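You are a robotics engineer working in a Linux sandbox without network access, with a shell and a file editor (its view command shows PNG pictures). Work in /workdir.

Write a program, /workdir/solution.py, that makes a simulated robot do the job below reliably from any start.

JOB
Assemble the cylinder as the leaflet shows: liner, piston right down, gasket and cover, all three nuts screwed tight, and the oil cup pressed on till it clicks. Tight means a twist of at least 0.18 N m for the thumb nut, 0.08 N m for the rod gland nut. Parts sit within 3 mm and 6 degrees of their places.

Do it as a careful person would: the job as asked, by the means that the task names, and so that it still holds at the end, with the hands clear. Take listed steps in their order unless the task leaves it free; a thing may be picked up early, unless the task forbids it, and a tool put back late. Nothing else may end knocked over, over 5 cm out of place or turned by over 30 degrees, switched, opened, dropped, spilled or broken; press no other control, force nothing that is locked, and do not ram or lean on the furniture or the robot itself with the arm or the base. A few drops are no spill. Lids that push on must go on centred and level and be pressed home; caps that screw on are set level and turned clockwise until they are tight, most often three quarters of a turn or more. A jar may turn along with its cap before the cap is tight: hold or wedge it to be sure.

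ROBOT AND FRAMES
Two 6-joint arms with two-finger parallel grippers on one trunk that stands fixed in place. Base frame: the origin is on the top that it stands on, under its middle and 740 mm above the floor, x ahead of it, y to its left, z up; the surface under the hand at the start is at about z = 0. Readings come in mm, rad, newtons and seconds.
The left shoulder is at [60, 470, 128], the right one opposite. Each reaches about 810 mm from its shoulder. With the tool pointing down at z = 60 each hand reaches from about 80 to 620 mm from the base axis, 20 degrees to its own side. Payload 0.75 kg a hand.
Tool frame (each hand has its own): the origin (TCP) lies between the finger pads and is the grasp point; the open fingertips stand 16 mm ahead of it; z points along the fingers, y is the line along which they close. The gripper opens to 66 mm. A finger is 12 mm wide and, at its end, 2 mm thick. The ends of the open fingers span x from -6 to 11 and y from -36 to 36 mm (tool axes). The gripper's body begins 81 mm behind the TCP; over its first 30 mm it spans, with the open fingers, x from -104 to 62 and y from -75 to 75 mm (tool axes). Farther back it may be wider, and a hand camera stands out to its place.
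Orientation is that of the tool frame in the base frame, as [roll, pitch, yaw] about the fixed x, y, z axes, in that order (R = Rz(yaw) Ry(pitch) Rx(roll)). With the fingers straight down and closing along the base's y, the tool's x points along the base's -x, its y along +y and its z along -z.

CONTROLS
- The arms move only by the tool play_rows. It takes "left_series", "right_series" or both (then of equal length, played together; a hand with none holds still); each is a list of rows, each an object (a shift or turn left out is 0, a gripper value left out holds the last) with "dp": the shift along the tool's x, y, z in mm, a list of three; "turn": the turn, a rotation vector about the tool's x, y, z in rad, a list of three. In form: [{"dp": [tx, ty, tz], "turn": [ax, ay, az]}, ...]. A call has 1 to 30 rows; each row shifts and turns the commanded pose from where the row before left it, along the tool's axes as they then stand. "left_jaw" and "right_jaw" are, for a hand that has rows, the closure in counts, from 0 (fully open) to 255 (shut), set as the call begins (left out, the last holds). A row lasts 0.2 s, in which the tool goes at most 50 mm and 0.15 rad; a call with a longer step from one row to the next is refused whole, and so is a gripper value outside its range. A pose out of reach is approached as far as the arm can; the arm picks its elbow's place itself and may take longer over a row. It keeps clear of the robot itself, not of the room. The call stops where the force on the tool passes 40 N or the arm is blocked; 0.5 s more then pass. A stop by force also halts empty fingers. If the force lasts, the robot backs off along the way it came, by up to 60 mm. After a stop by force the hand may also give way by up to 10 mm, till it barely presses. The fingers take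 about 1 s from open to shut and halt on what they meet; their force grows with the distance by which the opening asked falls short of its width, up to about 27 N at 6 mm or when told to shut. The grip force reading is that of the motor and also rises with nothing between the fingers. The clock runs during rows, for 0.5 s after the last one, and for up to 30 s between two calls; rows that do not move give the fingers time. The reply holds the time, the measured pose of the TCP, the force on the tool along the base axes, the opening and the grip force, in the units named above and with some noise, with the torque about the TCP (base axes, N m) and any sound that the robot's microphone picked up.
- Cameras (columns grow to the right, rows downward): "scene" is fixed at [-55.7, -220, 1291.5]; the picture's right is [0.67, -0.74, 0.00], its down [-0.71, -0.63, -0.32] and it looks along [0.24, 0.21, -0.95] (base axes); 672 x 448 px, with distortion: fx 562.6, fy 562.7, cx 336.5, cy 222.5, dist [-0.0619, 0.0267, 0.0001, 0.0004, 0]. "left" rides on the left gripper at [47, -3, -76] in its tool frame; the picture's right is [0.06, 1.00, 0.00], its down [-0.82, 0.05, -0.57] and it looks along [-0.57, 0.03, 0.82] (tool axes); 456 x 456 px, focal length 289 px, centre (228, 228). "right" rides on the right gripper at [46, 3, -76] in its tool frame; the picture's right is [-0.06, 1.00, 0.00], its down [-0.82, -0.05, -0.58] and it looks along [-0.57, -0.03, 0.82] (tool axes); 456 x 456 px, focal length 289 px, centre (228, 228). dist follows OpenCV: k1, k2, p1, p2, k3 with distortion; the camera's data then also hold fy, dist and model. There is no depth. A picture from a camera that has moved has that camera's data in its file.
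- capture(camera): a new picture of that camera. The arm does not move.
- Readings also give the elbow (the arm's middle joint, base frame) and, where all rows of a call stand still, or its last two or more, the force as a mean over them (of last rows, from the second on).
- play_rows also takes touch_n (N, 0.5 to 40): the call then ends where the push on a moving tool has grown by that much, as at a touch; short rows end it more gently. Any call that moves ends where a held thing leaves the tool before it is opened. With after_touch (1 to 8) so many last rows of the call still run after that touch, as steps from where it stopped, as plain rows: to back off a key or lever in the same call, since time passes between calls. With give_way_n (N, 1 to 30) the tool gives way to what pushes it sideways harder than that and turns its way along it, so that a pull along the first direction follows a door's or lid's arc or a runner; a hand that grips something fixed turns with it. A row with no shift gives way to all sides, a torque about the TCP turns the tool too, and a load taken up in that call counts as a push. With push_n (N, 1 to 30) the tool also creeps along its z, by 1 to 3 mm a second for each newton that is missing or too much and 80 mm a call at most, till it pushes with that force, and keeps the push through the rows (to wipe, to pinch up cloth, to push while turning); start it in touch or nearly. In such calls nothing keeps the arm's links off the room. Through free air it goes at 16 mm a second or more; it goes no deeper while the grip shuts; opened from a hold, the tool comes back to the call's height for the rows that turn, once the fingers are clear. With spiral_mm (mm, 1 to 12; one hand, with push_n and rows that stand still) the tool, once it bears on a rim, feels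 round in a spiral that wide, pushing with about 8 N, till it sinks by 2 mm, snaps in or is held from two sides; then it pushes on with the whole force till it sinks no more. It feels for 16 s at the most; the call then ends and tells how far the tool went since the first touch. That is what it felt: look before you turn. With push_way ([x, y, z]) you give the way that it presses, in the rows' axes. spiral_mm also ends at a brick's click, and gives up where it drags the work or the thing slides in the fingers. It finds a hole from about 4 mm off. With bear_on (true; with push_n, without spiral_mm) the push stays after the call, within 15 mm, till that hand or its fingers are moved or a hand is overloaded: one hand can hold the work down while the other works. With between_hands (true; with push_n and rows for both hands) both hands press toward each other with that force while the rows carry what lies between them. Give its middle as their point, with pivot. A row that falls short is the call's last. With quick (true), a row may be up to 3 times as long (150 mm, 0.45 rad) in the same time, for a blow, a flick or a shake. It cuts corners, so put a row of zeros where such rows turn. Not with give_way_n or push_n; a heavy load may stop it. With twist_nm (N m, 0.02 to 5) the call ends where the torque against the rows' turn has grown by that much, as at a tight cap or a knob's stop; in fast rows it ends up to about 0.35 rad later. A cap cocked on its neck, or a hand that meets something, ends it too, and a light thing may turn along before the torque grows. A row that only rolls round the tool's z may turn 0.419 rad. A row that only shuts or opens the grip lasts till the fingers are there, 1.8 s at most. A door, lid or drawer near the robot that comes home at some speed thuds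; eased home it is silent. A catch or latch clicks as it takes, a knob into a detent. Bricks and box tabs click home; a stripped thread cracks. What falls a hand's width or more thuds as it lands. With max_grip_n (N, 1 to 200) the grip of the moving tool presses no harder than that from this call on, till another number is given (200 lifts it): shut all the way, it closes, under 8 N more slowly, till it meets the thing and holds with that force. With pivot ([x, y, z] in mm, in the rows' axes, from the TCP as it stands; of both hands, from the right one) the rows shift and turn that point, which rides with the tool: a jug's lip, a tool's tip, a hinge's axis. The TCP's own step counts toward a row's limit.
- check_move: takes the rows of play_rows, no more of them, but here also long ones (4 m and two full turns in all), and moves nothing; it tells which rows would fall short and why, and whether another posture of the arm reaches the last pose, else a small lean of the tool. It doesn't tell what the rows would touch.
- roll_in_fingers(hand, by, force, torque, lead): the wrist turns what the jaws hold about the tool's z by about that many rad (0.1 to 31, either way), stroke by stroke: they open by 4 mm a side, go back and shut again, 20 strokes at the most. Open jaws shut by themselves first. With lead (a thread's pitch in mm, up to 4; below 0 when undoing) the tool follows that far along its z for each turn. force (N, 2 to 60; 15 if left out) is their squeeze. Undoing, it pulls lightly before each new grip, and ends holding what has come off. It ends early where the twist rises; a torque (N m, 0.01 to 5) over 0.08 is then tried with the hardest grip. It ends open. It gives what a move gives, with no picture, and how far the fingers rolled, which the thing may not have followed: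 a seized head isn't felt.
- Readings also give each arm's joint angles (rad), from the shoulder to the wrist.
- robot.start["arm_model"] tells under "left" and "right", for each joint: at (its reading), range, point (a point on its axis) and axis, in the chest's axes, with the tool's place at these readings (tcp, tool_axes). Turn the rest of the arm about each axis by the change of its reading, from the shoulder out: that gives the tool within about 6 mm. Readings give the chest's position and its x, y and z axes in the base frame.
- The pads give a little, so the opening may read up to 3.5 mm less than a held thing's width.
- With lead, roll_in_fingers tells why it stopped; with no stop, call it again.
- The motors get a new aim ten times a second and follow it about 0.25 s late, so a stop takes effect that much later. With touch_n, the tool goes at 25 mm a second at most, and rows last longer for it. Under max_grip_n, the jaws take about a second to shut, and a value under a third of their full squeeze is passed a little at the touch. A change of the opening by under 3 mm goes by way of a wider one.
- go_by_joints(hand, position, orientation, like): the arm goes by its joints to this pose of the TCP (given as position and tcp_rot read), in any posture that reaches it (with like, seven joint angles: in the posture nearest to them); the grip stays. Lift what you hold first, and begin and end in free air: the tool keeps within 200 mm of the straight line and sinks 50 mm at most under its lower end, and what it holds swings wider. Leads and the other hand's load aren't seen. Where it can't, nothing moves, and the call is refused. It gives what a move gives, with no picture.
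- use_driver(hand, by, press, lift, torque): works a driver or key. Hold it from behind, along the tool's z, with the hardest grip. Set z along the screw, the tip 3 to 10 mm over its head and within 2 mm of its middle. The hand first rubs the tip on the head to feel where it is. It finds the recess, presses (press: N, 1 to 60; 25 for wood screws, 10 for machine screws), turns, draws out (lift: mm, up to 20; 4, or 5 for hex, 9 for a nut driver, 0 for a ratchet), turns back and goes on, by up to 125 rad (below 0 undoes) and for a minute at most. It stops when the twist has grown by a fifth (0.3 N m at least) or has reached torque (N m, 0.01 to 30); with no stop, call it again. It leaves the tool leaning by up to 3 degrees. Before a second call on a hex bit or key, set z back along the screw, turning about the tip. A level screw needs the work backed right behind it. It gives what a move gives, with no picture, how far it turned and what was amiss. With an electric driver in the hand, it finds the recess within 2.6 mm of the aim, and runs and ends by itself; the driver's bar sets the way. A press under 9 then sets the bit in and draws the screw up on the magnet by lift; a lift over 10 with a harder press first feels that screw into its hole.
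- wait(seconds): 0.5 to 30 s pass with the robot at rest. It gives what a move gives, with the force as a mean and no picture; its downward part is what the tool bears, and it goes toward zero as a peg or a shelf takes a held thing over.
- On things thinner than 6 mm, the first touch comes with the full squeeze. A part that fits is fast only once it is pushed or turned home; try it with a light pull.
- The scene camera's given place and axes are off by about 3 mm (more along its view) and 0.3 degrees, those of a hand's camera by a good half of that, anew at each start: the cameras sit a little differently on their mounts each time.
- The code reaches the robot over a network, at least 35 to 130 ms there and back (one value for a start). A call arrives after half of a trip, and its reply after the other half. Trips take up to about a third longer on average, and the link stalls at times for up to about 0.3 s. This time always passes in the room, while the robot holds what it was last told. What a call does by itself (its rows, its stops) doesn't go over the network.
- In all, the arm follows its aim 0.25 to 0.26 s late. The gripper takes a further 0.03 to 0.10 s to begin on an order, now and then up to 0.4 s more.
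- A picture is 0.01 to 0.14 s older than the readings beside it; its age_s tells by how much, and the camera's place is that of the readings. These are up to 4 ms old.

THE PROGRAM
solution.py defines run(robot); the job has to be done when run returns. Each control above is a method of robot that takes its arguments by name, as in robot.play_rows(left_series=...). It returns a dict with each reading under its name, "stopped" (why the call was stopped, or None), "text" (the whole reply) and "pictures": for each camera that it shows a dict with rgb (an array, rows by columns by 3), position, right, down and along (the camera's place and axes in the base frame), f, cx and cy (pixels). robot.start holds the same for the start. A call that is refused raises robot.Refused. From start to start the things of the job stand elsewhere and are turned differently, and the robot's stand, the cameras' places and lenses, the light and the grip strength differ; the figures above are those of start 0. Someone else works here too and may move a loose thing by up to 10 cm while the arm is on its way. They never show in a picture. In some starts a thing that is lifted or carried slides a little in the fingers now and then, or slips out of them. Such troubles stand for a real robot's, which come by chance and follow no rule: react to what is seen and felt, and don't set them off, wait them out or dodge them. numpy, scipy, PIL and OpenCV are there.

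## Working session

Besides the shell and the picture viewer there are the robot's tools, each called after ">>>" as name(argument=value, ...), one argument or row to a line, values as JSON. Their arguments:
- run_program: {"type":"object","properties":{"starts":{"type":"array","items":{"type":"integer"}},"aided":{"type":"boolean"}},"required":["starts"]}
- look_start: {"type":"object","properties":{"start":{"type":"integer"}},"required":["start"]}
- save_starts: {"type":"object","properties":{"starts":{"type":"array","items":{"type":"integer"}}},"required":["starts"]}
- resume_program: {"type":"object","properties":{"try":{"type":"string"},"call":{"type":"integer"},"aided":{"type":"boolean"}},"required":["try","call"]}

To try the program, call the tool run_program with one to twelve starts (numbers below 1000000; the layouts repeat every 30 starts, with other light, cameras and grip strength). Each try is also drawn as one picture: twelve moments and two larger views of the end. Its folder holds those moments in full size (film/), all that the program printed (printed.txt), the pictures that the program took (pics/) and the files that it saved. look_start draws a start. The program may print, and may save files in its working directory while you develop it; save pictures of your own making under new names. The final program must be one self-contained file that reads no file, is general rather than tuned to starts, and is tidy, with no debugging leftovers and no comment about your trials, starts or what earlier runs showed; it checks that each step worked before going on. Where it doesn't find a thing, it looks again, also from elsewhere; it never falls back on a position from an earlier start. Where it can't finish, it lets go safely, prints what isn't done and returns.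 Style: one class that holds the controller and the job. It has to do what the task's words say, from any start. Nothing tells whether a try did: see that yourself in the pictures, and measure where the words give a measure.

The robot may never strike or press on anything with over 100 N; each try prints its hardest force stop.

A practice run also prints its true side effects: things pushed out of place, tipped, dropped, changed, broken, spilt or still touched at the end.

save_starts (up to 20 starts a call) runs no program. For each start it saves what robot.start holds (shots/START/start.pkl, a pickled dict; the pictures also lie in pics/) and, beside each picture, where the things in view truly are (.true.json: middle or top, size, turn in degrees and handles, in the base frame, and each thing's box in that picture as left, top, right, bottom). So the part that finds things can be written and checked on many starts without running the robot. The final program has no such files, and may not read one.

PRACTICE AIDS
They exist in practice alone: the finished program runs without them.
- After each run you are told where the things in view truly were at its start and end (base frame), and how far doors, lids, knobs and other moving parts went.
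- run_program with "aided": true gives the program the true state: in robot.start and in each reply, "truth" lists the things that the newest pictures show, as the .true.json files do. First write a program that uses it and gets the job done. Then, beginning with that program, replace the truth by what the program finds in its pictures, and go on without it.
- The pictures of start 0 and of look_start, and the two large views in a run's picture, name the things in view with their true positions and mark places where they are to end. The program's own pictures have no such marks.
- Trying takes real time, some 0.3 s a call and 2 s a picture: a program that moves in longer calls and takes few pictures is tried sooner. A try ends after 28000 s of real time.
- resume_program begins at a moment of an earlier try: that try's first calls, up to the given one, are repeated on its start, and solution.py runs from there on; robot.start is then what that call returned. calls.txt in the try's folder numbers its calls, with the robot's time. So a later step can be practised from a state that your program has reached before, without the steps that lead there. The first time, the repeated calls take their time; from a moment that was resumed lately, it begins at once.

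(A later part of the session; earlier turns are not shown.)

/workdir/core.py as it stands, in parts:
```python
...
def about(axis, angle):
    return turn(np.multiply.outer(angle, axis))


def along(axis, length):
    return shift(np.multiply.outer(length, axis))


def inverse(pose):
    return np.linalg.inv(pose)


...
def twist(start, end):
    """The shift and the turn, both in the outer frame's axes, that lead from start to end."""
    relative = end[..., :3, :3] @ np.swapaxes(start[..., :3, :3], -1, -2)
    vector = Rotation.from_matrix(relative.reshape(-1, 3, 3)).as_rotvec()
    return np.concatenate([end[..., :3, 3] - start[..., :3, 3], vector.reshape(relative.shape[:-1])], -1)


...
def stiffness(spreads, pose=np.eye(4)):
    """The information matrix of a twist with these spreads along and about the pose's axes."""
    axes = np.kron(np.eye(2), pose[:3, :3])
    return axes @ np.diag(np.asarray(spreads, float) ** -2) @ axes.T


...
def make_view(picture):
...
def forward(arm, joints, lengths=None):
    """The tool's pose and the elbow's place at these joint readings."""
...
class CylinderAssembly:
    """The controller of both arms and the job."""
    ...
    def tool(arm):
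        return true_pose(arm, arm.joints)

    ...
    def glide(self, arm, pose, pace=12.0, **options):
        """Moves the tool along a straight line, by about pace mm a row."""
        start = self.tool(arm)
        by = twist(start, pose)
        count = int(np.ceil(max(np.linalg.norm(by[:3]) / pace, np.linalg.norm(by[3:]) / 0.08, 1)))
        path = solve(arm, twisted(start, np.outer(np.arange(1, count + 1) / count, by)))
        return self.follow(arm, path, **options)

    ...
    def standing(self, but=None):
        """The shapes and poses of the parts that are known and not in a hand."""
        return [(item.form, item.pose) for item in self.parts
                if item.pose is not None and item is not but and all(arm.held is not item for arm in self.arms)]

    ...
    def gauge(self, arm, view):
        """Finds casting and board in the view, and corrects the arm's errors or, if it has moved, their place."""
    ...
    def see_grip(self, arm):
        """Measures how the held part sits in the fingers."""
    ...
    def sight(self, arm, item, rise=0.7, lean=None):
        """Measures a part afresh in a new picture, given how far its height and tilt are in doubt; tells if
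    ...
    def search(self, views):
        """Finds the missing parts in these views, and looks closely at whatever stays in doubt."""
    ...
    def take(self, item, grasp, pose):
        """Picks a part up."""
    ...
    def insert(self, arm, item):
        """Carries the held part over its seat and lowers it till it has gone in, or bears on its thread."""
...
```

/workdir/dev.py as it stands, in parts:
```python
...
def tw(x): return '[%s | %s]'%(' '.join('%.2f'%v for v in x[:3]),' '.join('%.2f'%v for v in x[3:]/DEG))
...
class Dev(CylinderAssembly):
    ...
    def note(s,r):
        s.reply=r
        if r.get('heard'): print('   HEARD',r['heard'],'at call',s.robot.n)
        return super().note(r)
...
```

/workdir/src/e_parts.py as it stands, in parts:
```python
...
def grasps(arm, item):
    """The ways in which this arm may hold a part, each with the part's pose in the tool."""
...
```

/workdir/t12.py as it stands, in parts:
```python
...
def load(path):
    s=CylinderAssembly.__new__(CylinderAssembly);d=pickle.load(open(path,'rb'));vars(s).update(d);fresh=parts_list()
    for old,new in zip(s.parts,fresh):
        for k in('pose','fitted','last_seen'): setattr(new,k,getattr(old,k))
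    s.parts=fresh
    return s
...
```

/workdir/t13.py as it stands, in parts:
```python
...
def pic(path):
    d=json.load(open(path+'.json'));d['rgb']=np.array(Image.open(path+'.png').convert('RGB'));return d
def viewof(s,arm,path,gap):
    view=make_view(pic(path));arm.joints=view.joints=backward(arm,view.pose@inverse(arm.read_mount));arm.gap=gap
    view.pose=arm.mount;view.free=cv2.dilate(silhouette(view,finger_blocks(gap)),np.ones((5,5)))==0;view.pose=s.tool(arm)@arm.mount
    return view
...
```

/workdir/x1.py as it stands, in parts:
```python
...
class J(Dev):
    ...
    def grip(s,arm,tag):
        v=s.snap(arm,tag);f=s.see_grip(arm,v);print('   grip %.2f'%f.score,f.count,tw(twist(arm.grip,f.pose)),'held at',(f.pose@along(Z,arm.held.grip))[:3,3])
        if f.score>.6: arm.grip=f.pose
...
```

View /workdir/v/m.png

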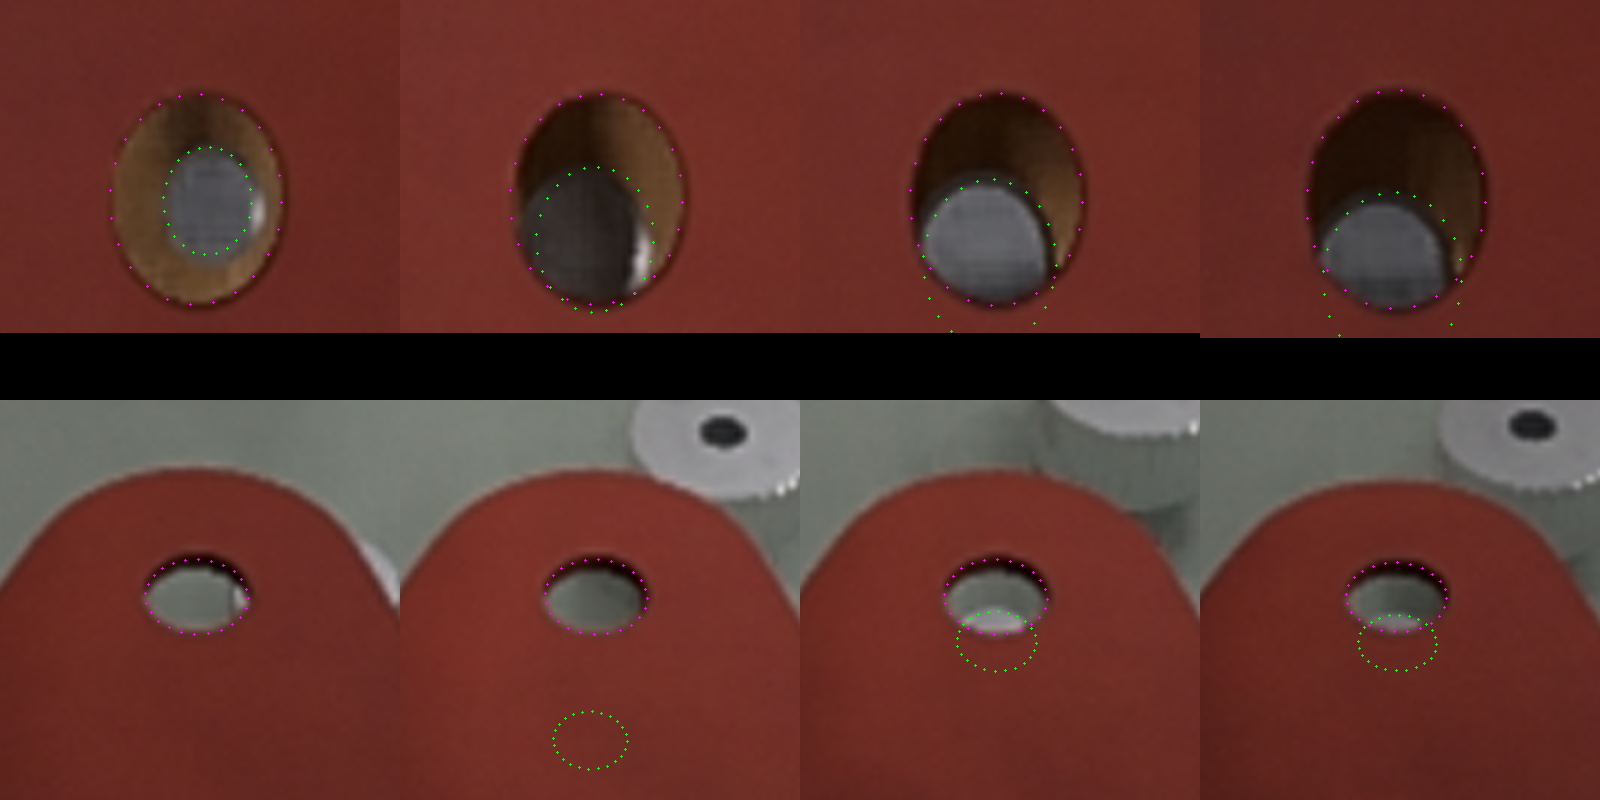

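```bash
cd /workdir && cat > t14.py <<'E'
from t13 import *
s=load('runs/026_start2/state_132.pkl');arm=s.arms[0];P='runs/026_start2/pics/';g=s.parts[2]
class R:
    def capture(self,camera): return {'pictures':{camera:pic(P+self.n+'_'+camera)}}
s.robot=R()
for n in('155','163'):
    s.robot.n=n;arm.gap=66;s.sight(arm,g)
gr=[x for x in grasps(arm,g) if x.lean==0][0];arm.held,arm.hold,arm.grip=g,gr.hold,gr.grip;arm.gap=54.6
if (inverse(s.tool(arm))@g.pose)[0,1]*gr.grip[0,1]<0: arm.grip=arm.grip@about(Z,np.pi)
for n in('173','175','184','192','195','196','216'):
    s.robot.n=n;old=s.look;keep=[]
    def look(a): v=old(a);keep.append(v);return v
    s.look=look;f=s.see_grip(arm);s.look=old;v=keep[0]
    G=s.tool(arm)@arm.grip;bl=s.standing()+[(GASKET,G)]
    free=fit([v],[CASTING,BOARD],s.rig,stiffness([3,3,3,.02,.02,.02]),(8,5,3,2.5),bl)
    Gf=fit([Record(**{**vars(v),'free':np.ones_like(v.free)})],[GASKET],G,stiffness([4,4,4,.05,.05,.05]),(14,8,5,3,2.5))
    print(n,'gauge %.2f/%d'%(v.gauge.score,v.gauge.count),tw(twist(s.rig,v.gauge.pose)),'gasket',tw(twist(s.rig,G)),'free rig %.2f'%free.score,tw(twist(s.rig,free.pose)),'free gasket',tw(twist(G,Gf.pose)))
    print('    sd',np.sqrt(np.diag(np.linalg.inv(v.gauge.information/3+stiffness([100]*3+[1]*3))))*[1,1,1,57,57,57])
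E
python3 t14.py
```

```text
173 gauge 0.81/186 [0.04 -0.53 -0.22 | -0.08 0.02 0.05] gasket [-43.14 246.88 46.57 | 0.85 -0.13 0.15] free rig 0.81 [0.07 -0.95 -0.28 | -0.21 0.07 0.11] free gasket [-0.00 0.01 -0.07 | -0.06 -0.08 -0.00]
    sd [0.2  0.96 0.38 0.31 0.24 0.15]
175 gauge 0.80/108 [0.11 -0.40 -0.26 | -0.00 0.07 0.01] gasket [0.59 -0.30 129.37 | -0.01 -0.40 0.08] free rig 0.80 [0.05 -0.28 -0.24 | -0.00 0.06 -0.00] free gasket [-0.01 0.00 -0.03 | -0.03 -0.26 -0.02]
    sd [0.18 0.24 0.48 0.12 0.26 0.11]
184 gauge 0.78/105 [-0.26 0.03 0.04 | 0.02 -0.11 0.01] gasket [-0.59 -1.65 98.74 | 0.34 -0.08 0.08] free rig 0.80 [-0.25 -0.01 0.07 | 0.05 -0.25 -0.00] free gasket [-0.00 -0.00 -0.05 | -0.04 -0.12 -0.01]
    sd [0.16 0.21 0.39 0.1  0.22 0.11]
192 gauge 0.79/103 [0.19 0.12 -0.21 | 0.00 -0.10 -0.00] gasket [-0.08 -2.03 87.37 | 0.43 -0.06 0.25] free rig 0.79 [0.11 0.06 -0.18 | 0.00 -0.15 -0.00] free gasket [-0.00 -0.00 -0.05 | -0.05 -0.03 -0.00]
    sd [0.15 0.2  0.34 0.1  0.2  0.11]
195 gauge 0.79/105 [-0.16 0.15 -0.05 | 0.01 -0.27 -0.05] gasket [-1.78 -0.07 97.61 | 1.03 0.39 -0.48] free rig 0.80 [-0.17 0.08 -0.11 | 0.02 -0.42 -0.08] free gasket [-0.00 -0.01 -0.05 | -0.04 -0.08 -0.01]
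    sd [0.15 0.2  0.37 0.1  0.22 0.11]
196 gauge 0.77/105 [-0.13 0.06 -0.03 | 0.01 -0.22 -0.03] gasket [-1.74 -0.12 97.82 | 1.01 0.38 -0.48] free rig 0.80 [-0.17 0.04 -0.06 | 0.02 -0.41 -0.07] free gasket [-0.00 0.01 -0.06 | -0.08 -0.05 -0.00]
    sd [0.16 0.2  0.38 0.1  0.23 0.11]
216 gauge 0.80/98 [0.04 -0.01 0.11 | 0.03 -0.15 -0.00] gasket [-0.06 -2.17 87.64 | 0.46 -0.75 0.05] free rig 0.81 [0.01 -0.02 0.08 | 0.04 -0.21 -0.02] free gasket [0.00 -0.01 -0.04 | -0.03 0.04 -0.00]
    sd [0.16 0.22 0.38 0.1  0.21 0.12]
```

```bash
cd /workdir && cp solution.py sol_wrapper.py && cat > solution.py <<'E'
import sys
sys.path.insert(0,'/workdir')
from dev import *
def run(robot):
    s=CylinderAssembly(robot)
    def show(tag,arm,p):
        m=inverse(forward(arm,arm.joints)[0])@make_view(p).pose
        print(tag,arm.side,m[:3,3],tw(twist(arm.read_mount,m)),p.get('age_s'))
    for arm in s.arms:
        show('start',arm,robot.start['pictures'][arm.side])
        show('cap0',arm,robot.capture(camera=arm.side)['pictures'][arm.side])
        s.note(robot.wait(seconds=1))
        show('cap1',arm,robot.capture(camera=arm.side)['pictures'][arm.side])
        for k in range(2):
            s.glide(arm,along(Z,15)@s.tool(arm)@about(Z,.8))
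            show('moved',arm,robot.capture(camera=arm.side)['pictures'][arm.side])
            s.note(robot.wait(seconds=1))
            show('waited',arm,robot.capture(camera=arm.side)['pictures'][arm.side])
E
```

```text
(no output)
```

>>> run_program(
  starts=[2,10],
  aided=true,
)

```text
start 2: the program ran to its end; ended at 25 s after 22 calls; force stops 0; side effects: none; picture: runs/027_start2/film.png
truly, at the start (base frame, mm): cylinder liner middle [290.0, 155.0, 37.0], turned -88.0 degrees; piston middle [393.0, 154.0, 59.0], turned 49.0 degrees; cover gasket middle [295.0, 265.0, 22.0], turned -90.0 degrees; cylinder cover middle [445.0, 242.0, 22.0], turned -14.0 degrees; thumb nut middle [319.0, -124.0, 22.0], turned 131.0 degrees; thumb nut middle [295.0, -243.0, 22.0], turned 165.0 degrees; rod gland nut middle [492.0, -108.0, 8.0], turned -105.0 degrees; oil cup middle [346.0, -227.0, 25.0], turned 57.0 degrees; cylinder casting middle [335.0, 20.0, 53.0], turned -90.0 degrees; cylinder board middle [350.0, 20.0, 11.0], turned -90.0 degrees; leaflet middle [625.0, 20.0, 133.0], turned -90.0 degrees
truly, at the end (base frame, mm): cylinder liner middle [290.0, 155.0, 37.0], turned -88.0 degrees; piston middle [393.0, 154.0, 59.0], turned 49.0 degrees; cover gasket middle [295.0, 265.0, 22.0], turned -90.0 degrees; cylinder cover middle [445.0, 242.0, 22.0], turned -14.0 degrees; thumb nut middle [319.0, -124.0, 22.0], turned 131.0 degrees; thumb nut middle [295.0, -243.0, 22.0], turned 165.0 degrees; rod gland nut middle [492.0, -108.0, 8.0], turned -105.0 degrees; oil cup middle [346.0, -227.0, 25.0], turned 57.0 degrees; cylinder casting middle [335.0, 20.0, 53.0], turned -90.0 degrees; cylinder board middle [350.0,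 20.0, 11.0], turned -90.0 degrees; leaflet middle [625.0, 20.0, 133.0], turned -90.0 degrees
start left [ 47.43  -3.31 -76.62] [0.00 0.00 0.00 | 0.00 0.00 0.00] 0.035
cap0 left [ 47.33  -3.51 -76.62] [-0.10 -0.20 -0.00 | -0.00 -0.00 0.02] 0.047
cap1 left [ 47.43  -3.41 -76.62] [-0.00 -0.10 -0.00 | -0.00 0.00 0.02] 0.018
moved left [ 46.38  -4.04 -76.55] [-1.05 -0.73 0.07 | -0.10 0.00 -0.00] 0.044
waited left [ 46.38  -4.04 -76.55] [-1.05 -0.73 0.07 | -0.10 -0.02 -0.00] 0.049
moved left [ 45.54  -4.06 -76.69] [-1.89 -0.75 -0.07 | -0.18 -0.03 -0.01] 0.041
waited left [ 45.64  -3.91 -76.7 ] [-1.79 -0.60 -0.08 | -0.09 -0.05 -0.01] 0.023
start right [ 45.59   2.42 -75.09] [0.07 -0.31 0.75 | 0.06 -0.06 0.00] 0.028
cap0 right [ 45.6    2.4  -76.09] [0.08 -0.33 -0.25 | -0.05 0.08 0.03] 0.032
cap1 right [ 45.5   2.4 -76. ] [-0.02 -0.33 -0.15 | -0.05 0.09 0.04] 0.037
moved right [ 45.41   3.19 -76.21] [-0.12 0.46 -0.37 | -0.05 0.01 0.01] 0.049
waited right [ 45.48   3.12 -76.11] [-0.05 0.39 -0.27 | -0.07 0.01 0.01] 0.044
moved right [ 46.     3.55 -76.24] [0.48 0.82 -0.40 | -0.08 0.03 0.10] 0.033
waited right [ 46.08   3.55 -76.2 ] [0.56 0.82 -0.35 | -0.09 -0.01 0.10] 0.038

start 10: the program ran to its end; ended at 25 s after 22 calls; force stops 0; side effects: none; picture: runs/027_start10/film.png
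truly, at the start (base frame, mm): cylinder liner middle [140.0, 155.0, 37.0], turned -88.0 degrees; piston middle [255.0, 159.0, 59.0], turned 41.0 degrees; cover gasket middle [145.0, 265.0, 22.0], turned -90.0 degrees; cylinder cover middle [327.0, 312.0, 19.0], turned 11.0 degrees; thumb nut middle [171.0, -98.0, 22.0], turned -108.0 degrees; thumb nut middle [151.0, -212.0, 22.0], turned 76.0 degrees; rod gland nut middle [321.0, -105.0, 12.0], turned -38.0 degrees; oil cup middle [344.0, -168.0, 17.0], turned 143.0 degrees; leaflet middle [460.0, -58.0, 133.0], turned -93.0 degrees; cylinder casting middle [185.0, 20.0, 53.0], turned -90.0 degrees; cylinder board middle [200.0, 20.0, 11.0], turned -90.0 degrees
truly, at the end (base frame, mm): cylinder liner middle [140.0, 155.0, 37.0], turned -88.0 degrees; piston middle [255.0, 159.0, 59.0], turned 41.0 degrees; cover gasket middle [145.0, 265.0, 22.0], turned -90.0 degrees; cylinder cover middle [327.0, 312.0, 19.0], turned 11.0 degrees; thumb nut middle [171.0, -98.0, 22.0], turned -108.0 degrees; thumb nut middle [151.0, -212.0, 22.0], turned 76.0 degrees; rod gland nut middle [321.0, -105.0, 12.0], turned -38.0 degrees; oil cup middle [344.0, -168.0, 17.0], turned 143.0 degrees; leaflet middle [460.0, -58.0, 133.0], turned -93.0 degrees; cylinder casting middle [185.0, 20.0, 53.0], turned -90.0 degrees; cylinder board middle [200.0, 20.0, 11.0], turned -90.0 degrees
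start left [ 45.78  -3.96 -76.64] [0.00 0.00 0.00 | 0.00 0.00 0.00] 0.042
cap0 left [ 45.78  -3.96 -76.64] [0.00 0.00 0.00 | -0.00 -0.01 -0.00] 0.029
cap1 left [ 45.78  -3.96 -76.54] [-0.00 -0.00 0.10 | 0.00 -0.02 0.00] 0.029
moved left [ 45.27  -2.8  -76.7 ] [-0.51 1.16 -0.06 | 0.04 -0.05 -0.04] 0.019
waited left [ 45.34  -2.87 -76.6 ] [-0.44 1.09 0.04 | 0.04 -0.08 -0.04] 0.028
moved left [ 45.67  -1.9  -76.45] [-0.12 2.06 0.19 | -0.01 -0.03 0.05] 0.019
waited left [ 45.61  -1.9  -76.54] [-0.17 2.06 0.10 | -0.03 0.06 0.06] 0.028
start right [ 46.22   3.53 -75.83] [-0.05 -0.14 0.32 | 0.11 0.11 -0.00] 0.028
cap0 right [ 46.22   3.63 -76.23] [-0.05 -0.05 -0.08 | 0.03 0.06 -0.00] 0.049
cap1 right [ 46.22   3.53 -76.33] [-0.05 -0.15 -0.18 | 0.02 0.06 -0.00] 0.038
moved right [ 46.65   3.71 -76.02] [0.38 0.03 0.14 | 0.02 0.09 0.05] 0.042
waited right [ 47.04   3.22 -75.82] [0.77 -0.45 0.33 | -0.02 0.04 -0.04] 0.031
moved right [ 47.5    3.2  -76.15] [1.23 -0.48 -0.00 | 0.07 0.09 -0.00] 0.041
waited right [ 47.4    3.2  -76.25] [1.13 -0.48 -0.10 | 0.07 0.09 -0.00] 0.051
```

```bash
cd /workdir && cp sol_wrapper.py solution.py
grep -n -B22 -A32 -m1 "thud" runs/026_start7/log.txt | cut -c1-230
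```

```text
116-#361 476   roll 0.10 -> 0.338 spin 2.39 F [ 0.1 -4.5  3.8] gap 24.5
117-#362 477   roll 0.10 -> 0.278 spin 2.30 F [ 1.7 -4.5  4.4] gap 24.5
118-#363 478   roll 0.10 -> 0.130 spin 2.17 F [ 0.9 -2.8  2.7] gap 24.5
119-#365 480   sight True ['0.83/56'] g0.77/107 [-0.00 -0.16 0.27 | -0.00 0.00 0.00] vs truth [0.3 0.2 1.7] T0/0 d46
120-#367 482   height 0.91 4 calls [30.0]
121-#368 483   roll 0.10 -> 0.314 spin 2.78 F [-0.7  0.3  2.4] gap 24.6
122-#372 487   sight True ['0.79/58'] g0.80/136 [0.49 0.24 0.13 | -0.53 -0.54 0.00] vs truth [0.5 0.4 0.9] T1/0 d47
123-#372 487 DONE thumb nut
124-#372 487 === part 5
125-#372 487 plan thumb nut right 19 0 tilt 0 None 1s
126-#375 497   sight True ['0.88/58'] g0.89/89 [0.08 0.46 -0.25 | -0.00 0.00 0.00] vs truth [-0.5 -0.2 -0.8] T0/0 d48
127-#380 502   approach 16 True 4 steps [0.32 0.16 0.77 | 0.18 0.13 -0.17] F [1.6 0.5 3.6]
128-#381 502   sight True ['0.86/58'] g0.90/39 [-0.31 0.01 0.30 | 0.00 -0.00 0.00] vs truth [-0.8 -0.2 -0.5] T0/0 d49
129-#386 506   approach 0 True 5 steps [0.18 -0.28 0.95 | 0.05 -0.04 0.06] F [-0.1  2.2  4.2]
130-#389 510   grip 0.76/57 g0.91/27 [1.32 0.07 0.20 | 0.02 0.10 0.01] gap 24.5 vs truth [ 0.  -0.6 -0.5] T1/1 d50
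131-#392 518   grip 0.83/53 g0.85/147 [0.21 0.07 -0.38 | 0.01 0.13 0.01] gap 24.5 vs truth [ 0.4 -1.4  1.1] T0/0 d51
132-#397 522   approach 18.9 True 5 steps [-1.49 -0.44 -1.14 | -0.66 0.23 0.11] F [ -3.3 -12.6  -3.9]
133-#398 522   grip 0.84/55 g0.86/132 [-0.09 0.00 0.47 | -0.01 0.12 0.02] gap 24.5 vs truth [ 0.5 -0.5  0.2] T1/1 d52
134-#402 525   approach 9.9 True 4 steps [0.22 -0.40 -1.37 | -0.89 -0.07 0.04] F [0.6 2.3 2.2]
135-#403 526   sink to 1.9: 1 steps [-0.12 -0.65 7.81 | -0.96 0.01 0.04] F [3.3 8.6 9.3] ['9']
136-#404 526   grip 0.83/55 g0.84/113 [0.04 0.01 -0.10 | -0.01 0.11 0.02] gap 24.5 vs truth [ 1.1 -0.6 -0.6] T1/1 d53
137-#405 530   roll 5.41 -> -0.007 spin 2.84 F [-0.1  3.3  3.4] gap 24.4
138:#406 534 HEARD thud
139-#407 534   sight False ['0.19/61', '0.20/36'] g0.85/125 [0.00 0.00 0.00 | 0.00 0.00 0.00] vs truth [ -1.9 -80.6   8.4] T1/0 d54
140-Setback: the thumb nut is not on its thread.
141-#407 534 recover
142-#411 539 === part 5
143-#411 539 find again thumb nut [185.82  29.93  95.89]
144-#426 588 search 6s [('thumb nut', (array([ 16., -84.,  21.]), 169))]
145-Setback: no hand can get at the thumb nut.
146-#426 588 recover
147-#430 606 === part 5
148-#430 606 find again thumb nut [ 16.21 -84.3   20.61]
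149-#443 638 search 2s [('thumb nut', (array([348.,   7.,  -4.]), 19))]
150-#443 638 plan thumb nut left 19 -30 tilt 19 (array([273.49, 270.36,   9.  ]), np.float64(0.0)) 4s
151-#446 651   sight False ['0.07/58', '0.24/57'] g0.78/145 [0.00 0.00 0.00 | 0.00 0.00 0.00] vs truth [ 164.4 -102.8  -92.6] T19/0 d55
152-Setback: the thumb nut is not where it was.
153-#446 651 recover
154-#450 657 === part 5
155-#450 657 find again thumb nut [348.06   7.19  -4.35]
156-#466 707 STOPPED stopped in row 10 (right hand): the force on the tool passed its limit at 58 N (the readings are from after the stop); the commanded pose is now the m
157-Setback: the arm was stopped on its way: stopped in row 10 (right hand): the force on the tool passed its limit at 58 N (the readings are from after the stop); the commanded pose is now the measured one.
158-#466 707 recover
159-#470 712 === part 5
160-#470 712 find again thumb nut [348.06   7.19  -4.35]
161-#487 765 STOPPED stopped in row 9 (right hand): the force on the tool passed its limit at 46 N (the readings are from after the stop); the commanded pose is now the me
162-Setback: the arm was stopped on its way: stopped in row 9 (right hand): the force on the tool passed its limit at 46 N (the readings are from after the stop); the commanded pose is now the measured one.
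163-#487 765 recover
164-#491 770 === part 5
165-#491 770 find again thumb nut [348.06   7.19  -4.35]
166-#508 822 STOPPED stopped in row 9 (right hand): the force on the tool passed its limit at 46 N (the readings are from after the stop); the commanded pose is now the me
167-Setback: the arm was stopped on its way: stopped in row 9 (right hand): the force on the tool passed its limit at 46 N (the readings are from after the stop); the commanded pose is now the measured one.
168-#508 822 recover
169-Not done: thumb nut, gland nut, oil cup.
```

```bash
cd /workdir && for s in 1 24 25 28; do echo "--- $s"; grep -n -B3 -A4 "not where it was" runs/026_start$s/log.txt | cut -c1-200; done
```

```text
--- 1
131-#433 512 === part 4
132-#433 512 plan thumb nut right 19 0 tilt 0 None 1s
133-#436 523   sight False ['0.01/58', '0.07/62'] g0.81/280 [0.00 0.00 0.00 | 0.00 0.00 0.00] vs truth [-25.3  44.7  -0.5] T0/0 d54
134:Setback: the thumb nut is not where it was.
135-#436 523 recover
136-#440 528 === part 4
137-#440 528 find again thumb nut [ 144.44 -195.07    9.  ]
138-#448 546 search 3s [('thumb nut', (array([ 170., -240.,    9.]), 0))]
--- 24
5-#48 131   approach 16 True 6 steps [0.62 -0.06 0.23 | 0.24 0.10 0.02] F [ 1.7 -1.2  3.4]
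6-#49 131   sight False ['0.07/117', '0.15/117'] g0.83/361 [0.00 0.00 0.00 | 0.00 0.00 0.00] vs truth [-63.9 -43.8   0.1] T0/0 d2
7-#51 133   sight False ['0.12/117', '0.14/118'] g0.85/385 [0.00 0.00 0.00 | 0.00 0.00 0.00] vs truth [-63.9 -43.8   0.1] T0/0 d3
8:Setback: the liner is not where it was.
9-#51 133 recover
10-#55 140 === part 0
11-#55 140 find again liner [138.87 173.93   9.38]
12-#63 157 search 2s [('liner', (array([203., 218.,   9.]), 0))]
--- 25
90-#305 375 === part 4
91-#305 375 plan thumb nut right 19 0 tilt 0 (array([135.36, -56.04,   0.  ]), np.float64(0.0)) 4s
92-#308 388   sight False ['0.00/58', '0.05/58'] g0.83/314 [0.00 0.00 0.00 | 0.00 0.00 0.00] vs truth [-95.    1.9  -0.5] T0/2 d37
93:Setback: the thumb nut is not where it was.
94-#308 388 recover
95-#312 394 === part 4
96-#312 394 find again thumb nut [224.29 -85.1    9.  ]
97-#320 410 search 2s [('thumb nut', (array([320., -86.,   9.]), 0))]
--- 28
82-#285 406 === part 3
83-#285 406 plan cover left 14.5 0 tilt 11 None 4s
84-#287 414   sight False ['0.09/162', '0.13/141'] g0.00/0 [0.00 0.00 0.00 | 0.00 0.00 0.00] vs truth [-54.6 -57.9   5. ] T11/0 d35
85:Setback: the cover is not where it was.
86-#287 414 recover
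87-#291 420 === part 3
88-#291 420 find again cover [377.08 302.51   5.87]
89-#299 437 search 4s [('cover', (array([435., 360.,   0.]), 0))]
```

```bash
cd /workdir && for s in 21 16 1 28 23 24 7 25; do grep -A5 "sink to 1.9" runs/026_start$s/log.txt | grep -E "sink to 1.9|height|grip" | cut -c1-125 | sed "s/^/$s /"; done | cut -c1-150 | head -70
```

```text
21 #377 502   sink to 1.9: 2 steps [-1.11 -0.58 7.37 | 0.12 0.03 -0.24] F [ 0.5 -2.5 13.1] ['10', '13']
21 #378 502   grip 0.77/58 g0.78/99 [0.14 -0.01 0.68 | -0.03 0.01 0.00] gap 24.4 vs truth [ 1.  -0.1  1.2] T0/0 d46
21 #385 514   height 5.80 6 calls [96.0]
21 #468 638   sink to 1.9: 4 steps [1.45 1.43 6.32 | -0.30 0.08 -0.15] F [ 4.7  9.1 13.4] ['4', '8', '7', '13']
21 #469 638   grip 0.83/61 g0.78/125 [0.55 0.06 0.38 | 0.01 0.08 -0.00] gap 24.8 vs truth [ 2.9 -0.1  0.9] T0/0 d60
21 #476 651   height 6.02 6 calls [-123.0]
16 #334 418   sink to 1.9: 6 steps [0.90 1.76 8.22 | 0.92 -0.41 -0.08] F [ 6.8 18.4  8.1] ['3', '-4', '-1', '2', '7', '8']
16 #335 418   grip 0.86/57 g0.83/167 [0.08 -0.03 -0.12 | 0.03 0.14 0.03] gap 24.5 vs truth [-0.8  1.4  0.4] T1/0 d41
16 #337 420   grip 0.85/58 g0.82/191 [0.07 -0.07 0.01 | 0.04 0.15 0.03] gap 24.5 vs truth [-0.6  1.3  0.5] T0/1 d42
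16 #342 424   grip 0.85/58 g0.82/179 [0.03 -0.00 0.05 | 0.04 0.10 0.01] gap 24.5 vs truth [-0.9  1.   0.6] T0/1 d43
16 #345 426   sink to 1.9: 2 steps [-1.29 0.36 6.58 | -0.15 -0.04 0.27] F [ 7.6 18.6  8.1] ['7', '8']
16 #346 426   grip 0.83/57 g0.81/170 [0.09 0.01 0.14 | 0.03 0.18 0.05] gap 24.5 vs truth [-0.1  1.3  1.4] T0/0 d44
16 #355 441   height 5.55 8 calls [146.0]
16 #440 571   sink to 1.9: 4 steps [-1.66 -0.13 5.97 | -0.10 0.02 -0.05] F [0.8 2.4 8.9] ['1', '2', '8', '9']
16 #441 571   grip 0.83/57 g0.80/116 [-0.14 -0.04 0.56 | 0.03 0.12 0.02] gap 24.6 vs truth [-0.2  1.4  0.5] T0/0 d58
16 #450 585   height 5.54 8 calls [-108.0]
1 #483 590   sink to 1.9: 3 steps [-1.51 0.62 6.11 | 0.12 -0.00 0.09] F [ 0.9  6.  11.1] ['3', '4', '11']
1 #484 590   grip 0.79/55 g0.79/179 [0.32 0.05 0.21 | -0.01 0.08 -0.00] gap 24.3 vs truth [-0.3  0.3  0.5] T0/0 d60
1 #491 602   height 5.15 6 calls [106.0]
1 #559 719   sink to 1.9: 3 steps [-1.32 0.09 6.47 | -0.04 0.04 0.25] F [-0.5  4.  12.3] ['3', '3', '12']
1 #560 719   grip 0.82/60 g0.78/113 [-0.11 -0.06 0.48 | 0.04 0.15 -0.03] gap 24.7 vs truth [0.2 0.8 0.7] T0/0 d74
1 #570 735   height 5.21 9 calls [-59.0]
28 #400 552   sink to 1.9: 3 steps [-0.16 -0.73 6.91 | 0.07 0.14 0.00] F [ 1.7 -5.2 11.4] ['4', '9', '11']
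28 #401 552   grip 0.77/57 g0.85/96 [0.49 0.06 0.70 | -0.02 -0.01 0.00] gap 24.4 vs truth [ 0.4 -1.   1.3] T0/0 d50
28 #407 565   height 6.41 5 calls [27.0]
28 #511 710   sink to 1.9: 7 steps [-0.55 1.49 5.19 | 1.64 -0.41 0.12] F [ 4.9 14.8  8.6] ['0', '2', '4', '7', '7', '9']
28 #512 710   grip 0.82/52 g0.83/103 [0.37 -0.10 -0.35 | -0.04 0.09 0.01] gap 24.3 vs truth [ 1.2 -1.   0.3] T2/0 d66
28 #517 723   height 5.32 4 calls [170.0]
23 #276 378   sink to 1.9: 4 steps [0.61 0.31 5.62 | 0.09 -0.02 -0.17] F [ 1.4  3.8 11.9] ['3', '3', '8', '12']
23 #277 378   grip 0.84/60 g0.84/178 [0.31 -0.12 -0.06 | 0.01 0.15 0.04] gap 24.8 vs truth [-0.4  0.3  0.5] T0/0 d34
23 #283 391   height 5.14 5 calls [-112.0]
23 #363 519   sink to 1.9: 3 steps [0.57 -0.49 6.55 | 0.19 -0.11 -0.05] F [-1.4 -3.5  8.6] ['5', '3', '9']
23 #364 519   grip 0.85/60 g0.84/98 [0.51 0.05 0.44 | -0.01 0.13 -0.00] gap 24.9 vs truth [-0.4 -0.5  0.8] T0/0 d48
23 #369 532   height 5.83 4 calls [134.0]
24 #343 438   sink to 1.9: 3 steps [0.95 0.34 6.82 | 0.40 0.04 0.06] F [ 1.8 -5.3  8.3] ['1', '3', '8']
24 #344 438   grip 0.81/60 g0.84/98 [-0.22 -0.02 0.80 | -0.00 -0.02 0.00] gap 24.9 vs truth [-1.2 -0.3  1. ] T0/0 d43
24 #350 450   height 5.77 5 calls [-111.0]
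24 #455 598   sink to 1.9: 3 steps [0.04 -0.60 5.93 | -0.08 0.05 -0.02] F [ 1.6  9.  11.2] ['3', '8', '11']
24 #456 598   grip 0.83/60 g0.82/90 [-0.60 0.04 0.20 | 0.02 0.13 0.02] gap 24.7 vs truth [0.2 0.1 0.5] T0/0 d59
24 #460 607   height 5.18 3 calls [152.0]
7 #312 387   sink to 1.9: 3 steps [-1.09 0.25 5.81 | -0.00 0.06 -0.13] F [ 1.6 -4.2 10.4] ['4', '4', '10']
7 #313 387   grip 0.78/59 g0.80/97 [0.17 0.03 -0.13 | -0.01 -0.00 -0.01] gap 24.5 vs truth [0.6 0.5 0.7] T0/0 d38
7 #319 400   height 5.33 5 calls [95.0]
7 #403 526   sink to 1.9: 1 steps [-0.12 -0.65 7.81 | -0.96 0.01 0.04] F [3.3 8.6 9.3] ['9']
7 #404 526   grip 0.83/55 g0.84/113 [0.04 0.01 -0.10 | -0.01 0.11 0.02] gap 24.5 vs truth [ 1.1 -0.6 -0.6] T1/1 d53
25 #390 501   sink to 1.9: 3 steps [0.74 -0.43 6.41 | 0.45 0.22 0.11] F [ 2.9 -4.5 11.1] ['3', '7', '11']
25 #391 501   grip 0.83/60 g0.84/101 [0.11 0.00 0.33 | -0.01 0.12 0.00] gap 24.8 vs truth [-0.  -0.4  0.6] T0/0 d47
25 #397 513   height 6.21 5 calls [85.0]
25 #508 668   sink to 1.9: 5 steps [-0.28 0.30 5.97 | -0.99 0.46 -0.07] F [ 4.6 11.5 12.4] ['3', '-3', '-0', '7', '12']
25 #509 668   grip 0.77/58 g0.78/102 [0.06 -0.09 -0.13 | -0.05 0.04 0.03] gap 24.8 vs truth [ 0.7 -0.   0.8] T1/0 d65
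25 #514 678   height 5.11 4 calls [162.0]
```

```bash
cd /workdir && grep -n -B24 -m1 "does not go in" runs/026_start21/log.txt | cut -c1-200; grep -n "=== part 5" -A42 runs/026_start16/log.txt | cut -c1-150 | tail -36
```

```text
207-#589 806   sink to 16.5: 6 steps [0.55 -0.69 15.78 | 0.52 -0.33 0.01] F [ 3.8 11.1  1.8] ['2', '3', '2', '2', '3', '2']
208-#590 806   grip 0.79/58 g0.75/138 [0.17 -0.02 -0.17 | 0.06 0.14 0.02] gap 24.0 vs truth [2.8 2.3 0.5] T1/4 d77
209-#596 812   sink to -3.0: 6 steps [2.04 1.73 2.52 | 2.38 -0.90 -0.25] F [ 8.6 22.   9.1] ['3', '4', '2', '6', '8', '9']
210-#598 814 RIG MOVED [-2.53 -7.28 0.00 | -0.00 0.00 -0.95]
211-#598 814   grip 0.88/58 g0.77/116 [0.64 -0.01 0.05 | 0.00 -0.02 0.00] gap 24.1 vs truth [3.1 2.5 1.3] T2/1 d78
212-#603 818   approach 33.5 False 5 steps [1.33 -0.46 -2.94 | -1.42 0.22 -0.22] F [ 6.6 18.4  3. ]
213-       (1.7 -0.5 -2.5>1.2 1.3 -1.2 F-6) (0.8 -1.4 -2.1>0.6 -0.3 -1.3 F1) (0.4 -1.2 -1.6>0.7 0.1 -0.0 F2) (-0.1 -1.2 -1.6>-0.4 -1.4 -1.8 F-1) (0.2 -0.3 -1.0>1.6 -0.8 -4.9 F3)
214-#604 818   grip 0.87/58 g0.77/138 [0.02 0.01 -0.03 | 0.00 -0.01 0.00] gap 24.1 vs truth [2.7 3.1 0.8] T1/1 d79
215-#608 822   approach 24.5 True 4 steps [-0.25 -0.44 0.79 | 0.00 0.12 -0.03] F [ 6.6 17.4  2.9]
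216-#615 828   sink to 16.5: 7 steps [-0.74 0.43 15.99 | 0.69 -0.11 -0.01] F [ 4.7 14.5  1.8] ['2', '2', '3', '2', '1', '2']
217-#616 828   grip 0.87/58 g0.76/134 [0.05 -0.00 -0.04 | 0.01 0.01 0.00] gap 24.1 vs truth [2.7 2.1 1.6] T1/1 d80
218-#619 831   sink to -3.0: 3 steps [-0.49 0.97 15.93 | 0.94 -0.35 -0.00] F [-0.7 -2.6  9. ] ['3', '8', '9']
219-#621 833   grip 0.86/58 g0.75/135 [-0.09 0.03 0.07 | -0.02 -0.03 -0.01] gap 24.1 vs truth [2.7 2.6 1.2] T1/1 d81
220-#622 834   approach 33.5 True 1 steps [-0.14 -0.05 -0.10 | -1.08 0.31 -0.04] F [ -4.2 -11.4  -3.1]
221-#623 834   grip 0.89/58 g0.75/139 [0.01 -0.02 -0.02 | 0.01 -0.02 0.00] gap 24.1 vs truth [3.7 2.8 1.5] T1/0 d82
222-#632 841   approach 24.5 False 9 steps [0.81 -0.28 -3.08 | -1.40 0.50 -0.07] F [3.3 7.5 2.9]
223-       (0.5 0.7 -3.6>1.1 2.7 -3.4 F-2) (-0.3 -1.2 -2.4>1.2 1.6 -0.3 F4) (-1.1 -2.3 -2.3>0.0 -1.9 -1.6 F2) (-1.1 -0.9 -1.8>-0.9 -1.4 -2.6 F0) (-0.5 0.1 -0.8>0.1 -0.3 -0.1 F-2) (-0.6 0.3 -0.8>-0.1 -
224-#634 843   grip 0.89/58 g0.75/140 [0.00 -0.00 -0.00 | -0.00 -0.02 -0.00] gap 24.1 vs truth [3.7 3.  1. ] T1/0 d83
225-#641 849   approach 33.5 True 7 steps [-0.72 -0.08 0.69 | 0.34 -0.10 0.01] F [ 4.7 15.8  3. ]
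226-#642 849   grip 0.87/58 g0.74/138 [-0.06 -0.02 0.09 | 0.01 -0.02 0.00] gap 24.1 vs truth [2.9 2.4 0.8] T0/1 d84
227-#645 851   approach 24.5 True 3 steps [0.12 0.63 0.55 | 0.67 -0.30 0.16] F [ 5.3 15.5  2.5]
228-#653 858   sink to 16.5: 8 steps [0.13 -0.24 15.55 | 0.89 -0.20 0.19] F [ 4.8 11.3  3.1] ['-3', '0', '3', '2', '2', '3']
229-#654 858   grip 0.85/58 g0.76/136 [0.15 -0.00 -0.18 | 0.02 0.04 0.01] gap 24.1 vs truth [3.  2.5 1.7] T1/1 d85
230-#656 860   sink to -3.0: 2 steps [0.84 0.78 15.67 | 1.70 -0.80 -0.21] F [ 4.8 11.4  9.5] ['6', '10']
231:Setback: the gland nut does not go in.
140-#426 560   grip 0.84/56 g0.82/156 [0.01 -0.00 -0.02 | 0.01 0.08 0.00] gap 24.4 vs truth [-0.2  1.2  0.1] T0/1 d56
141-#431 564   approach 18.9 True 5 steps [-0.57 0.39 0.44 | 0.05 0.15 0.21] F [1.9 5.2 3.3]
142-#432 564   grip 0.84/56 g0.84/121 [0.01 -0.04 0.06 | 0.02 0.09 0.02] gap 24.4 vs truth [0.3 0.8 0.2] T0/1 d57
143-#436 568   approach 9.9 True 4 steps [-0.27 0.39 -0.42 | 0.14 0.04 0.20] F [1.7 3.9 3.3]
144-#440 571   sink to 1.9: 4 steps [-1.66 -0.13 5.97 | -0.10 0.02 -0.05] F [0.8 2.4 8.9] ['1', '2', '8', '9']
145-#441 571   grip 0.83/57 g0.80/116 [-0.14 -0.04 0.56 | 0.03 0.12 0.02] gap 24.6 vs truth [-0.2  1.4  0.5] T0/0 d58
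146-#442 576   roll 5.61 -> -0.034 spin 2.84 F [-4.4 -7.3  2.9] gap 24.9
147-#444 580   sight True ['0.85/53'] g0.82/116 [0.47 0.71 -0.14 | 0.00 -0.00 0.00] vs truth [0.3 1.2 0.3] T0/0 d59
148-#450 585   height 5.54 8 calls [-108.0]
149-#451 589   roll 5.68 -> -0.021 spin 2.84 F [-1.3 -2.9  0.1] gap 25.0
150-#453 593   sight True ['0.88/59'] g0.85/127 [0.10 0.31 -0.33 | -0.00 -0.00 0.00] vs truth [0.4 1.5 1. ] T0/0 d60
151-#458 598   height 5.21 7 calls [-72.0]
152-#459 604   roll 5.69 -> 0.024 spin 2.84 F [-1.   0.2 -0.3] gap 24.5
153-#461 608   sight True ['0.86/59'] g0.84/120 [-0.03 -0.30 -1.28 | 0.00 -0.00 0.00] vs truth [0.4 1.2 0.7] T0/0 d61
154-#463 610   height 3.94 4 calls [-38.0]
155-#464 616   roll 5.69 -> 0.007 spin 2.85 F [-1.9 -4.7  0.2] gap 25.1
156-#466 620   sight True ['0.87/58'] g0.83/115 [-0.03 0.18 -0.68 | -0.00 -0.00 0.00] vs truth [0.3 1.4 1.1] T0/0 d62
157-#468 622   height 3.26 4 calls [-4.0]
158-#469 628   roll 5.69 -> 0.042 spin 2.83 F [2.  7.7 2. ] gap 24.7
159-#471 632   sight True ['0.86/58'] g0.86/119 [0.14 -0.07 -0.99 | -0.00 -0.00 0.00] vs truth [0.5 1.3 1.1] T0/0 d63
160-#473 634   height 2.27 4 calls [31.0]
161-#474 638   roll 5.68 -> -0.029 spin 2.84 F [ 0.9 -0.2  0.1] gap 24.9
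162-#476 641   sight True ['0.87/58'] g0.84/119 [-0.18 -0.17 -0.69 | 0.00 -0.00 0.00] vs truth [0.3 1.1 1.4] T0/0 d64
163-#477 643   height 1.57 3 calls [66.0]
164-#478 646   roll 5.69 -> inf spin 1.24 F [-0.5  1.5  0. ] gap 25.2
165-#480 650   sight True ['0.87/58'] g0.87/111 [-0.04 0.15 -0.42 | -0.00 -0.00 0.00] vs truth [0.3 1.3 2. ] T0/0 d65
166-#482 652   height 1.15 4 calls [-174.0]
167-#483 653   roll 0.10 -> 0.299 spin -2.82 F [3.  4.4 2.4] gap 24.9
168-#484 654   roll 0.10 -> 0.207 spin -2.71 F [3.9 6.9 4. ] gap 24.8
169-#485 656   roll 0.10 -> 0.289 spin -2.63 F [4.3 6.3 3.6] gap 24.5
170-#486 657   roll 0.10 -> 0.360 spin -2.53 F [4.1 7.7 3.8] gap 24.6
171-#490 661   sight True ['0.89/59'] g0.83/184 [-0.27 0.06 -1.27 | 0.79 0.21 -0.00] vs truth [-0.   0.9 -0.5] T1/0 d66
172-#490 661 DONE thumb nut
173-#490 661 === part 6
174-#490 661 plan gland nut right 8.5 0 tilt 0 None 1s
175-#493 671   sight True ['0.88/58'] g0.89/35 [-0.14 0.09 0.52 | 0.00 0.00 -0.00] vs truth [ 0.7  0.2 -0. ] T0/0 d67
```

```bash
cd /workdir && python3 - <<'E'
import re,glob
for f in sorted(glob.glob('runs/02[36]_start*/log.txt')):
    L=open(f).read().splitlines()
    for i,l in enumerate(L):
        m=re.search(r'grip (\S+) \S+ \[(\S+) (\S+) (\S+) \| (\S+) (\S+) (\S+)\]',l)
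        if m:
            v=[float(x) for x in m.groups()[1:]]
            if (abs(v[2])>2 or abs(v[0])>3.5 or abs(v[4])>4 or abs(v[5])>3) and 'sink' not in L[i-1] : print(f[5:16],l[:135],'<<',L[i-1].split()[2:4])
E
grep -c thud runs/02[36]_start*/log.txt; grep -n "not in the fingers" runs/02[36]_start*/log.txt
```

```text
026_start1/ #217 291   grip 0.80/102 g0.81/183 [-3.53 -0.10 2.20 | -0.02 -1.45 -0.09] gap 7.0 vs truth [-0.2 -0.6  1.2] T1/1 d23 << ['recover']
026_start1/ #627 847   grip 0.86/58 g0.81/141 [-0.18 0.09 2.52 | 0.04 -0.01 -0.00] gap 23.8 vs truth [-0.   1.   0.7] T1/1 d86 << ['grip', '0.82/58']
026_start16 #264 339   grip 0.82/130 g0.83/141 [-0.06 -0.11 3.77 | 0.38 0.55 0.74] gap 21.2 vs truth [-0.7  0.3  0.8] T0/0 d32 << ['grip', '0.77/128']
026_start16 #593 806   grip 0.91/43 g0.85/25 [-0.28 -0.07 -7.95 | 0.04 -15.42 -0.06] gap 18.1 vs truth [ 1.3  1.4 -0. ] T46/46 d82 << ['recover']
026_start21 #792 998   grip 0.79/58 g0.01/11 [0.64 -0.20 2.05 | 0.77 7.20 -0.85] gap 23.7 vs truth [-1.1 -1.2  1.1] T7/7 d106 << ['grip', '0.86/57']
026_start21 #943 1143   grip 0.78/58 g0.01/11 [-0.24 0.06 2.25 | 0.04 0.10 -0.02] gap 23.7 vs truth [-1.1 -1.8  1.2] T0/3 d127 << ['grip', '0.87/57']
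026_start23 #497 746   grip 0.92/57 g0.00/0 [-0.33 0.11 3.98 | -0.10 -12.49 0.95] gap 18.2 vs truth [-1.1  0.  -0. ] T85/86 d70 << ['recover']
026_start24 #536 730   grip 0.83/55 g0.74/24 [-2.07 -0.05 2.05 | -0.02 0.02 -0.32] gap 24.2 vs truth [0.1 0.  0.3] T1/1 d71 << ['approach', '0']
026_start24 #649 892   grip 0.71/61 g0.87/78 [-1.99 -0.39 1.74 | -0.18 4.21 1.20] gap 18.2 vs truth [-2.2  1.  -1. ] T133/150 d86 << ['recover']
026_start28 #111 227   grip 0.86/51 g0.84/34 [0.34 -0.11 2.41 | 0.02 0.30 0.20] gap 7.1 vs truth [-0.4  0.5 -2.4] T7/8 d10 << ['shut', '6.5']
runs/023_start0/log.txt:0
runs/023_start3/log.txt:0
runs/026_start1/log.txt:0
runs/026_start10/log.txt:0
runs/026_start16/log.txt:0
runs/026_start2/log.txt:0
runs/026_start21/log.txt:0
runs/026_start23/log.txt:0
runs/026_start24/log.txt:0
runs/026_start25/log.txt:0
runs/026_start28/log.txt:0
runs/026_start7/log.txt:1
```

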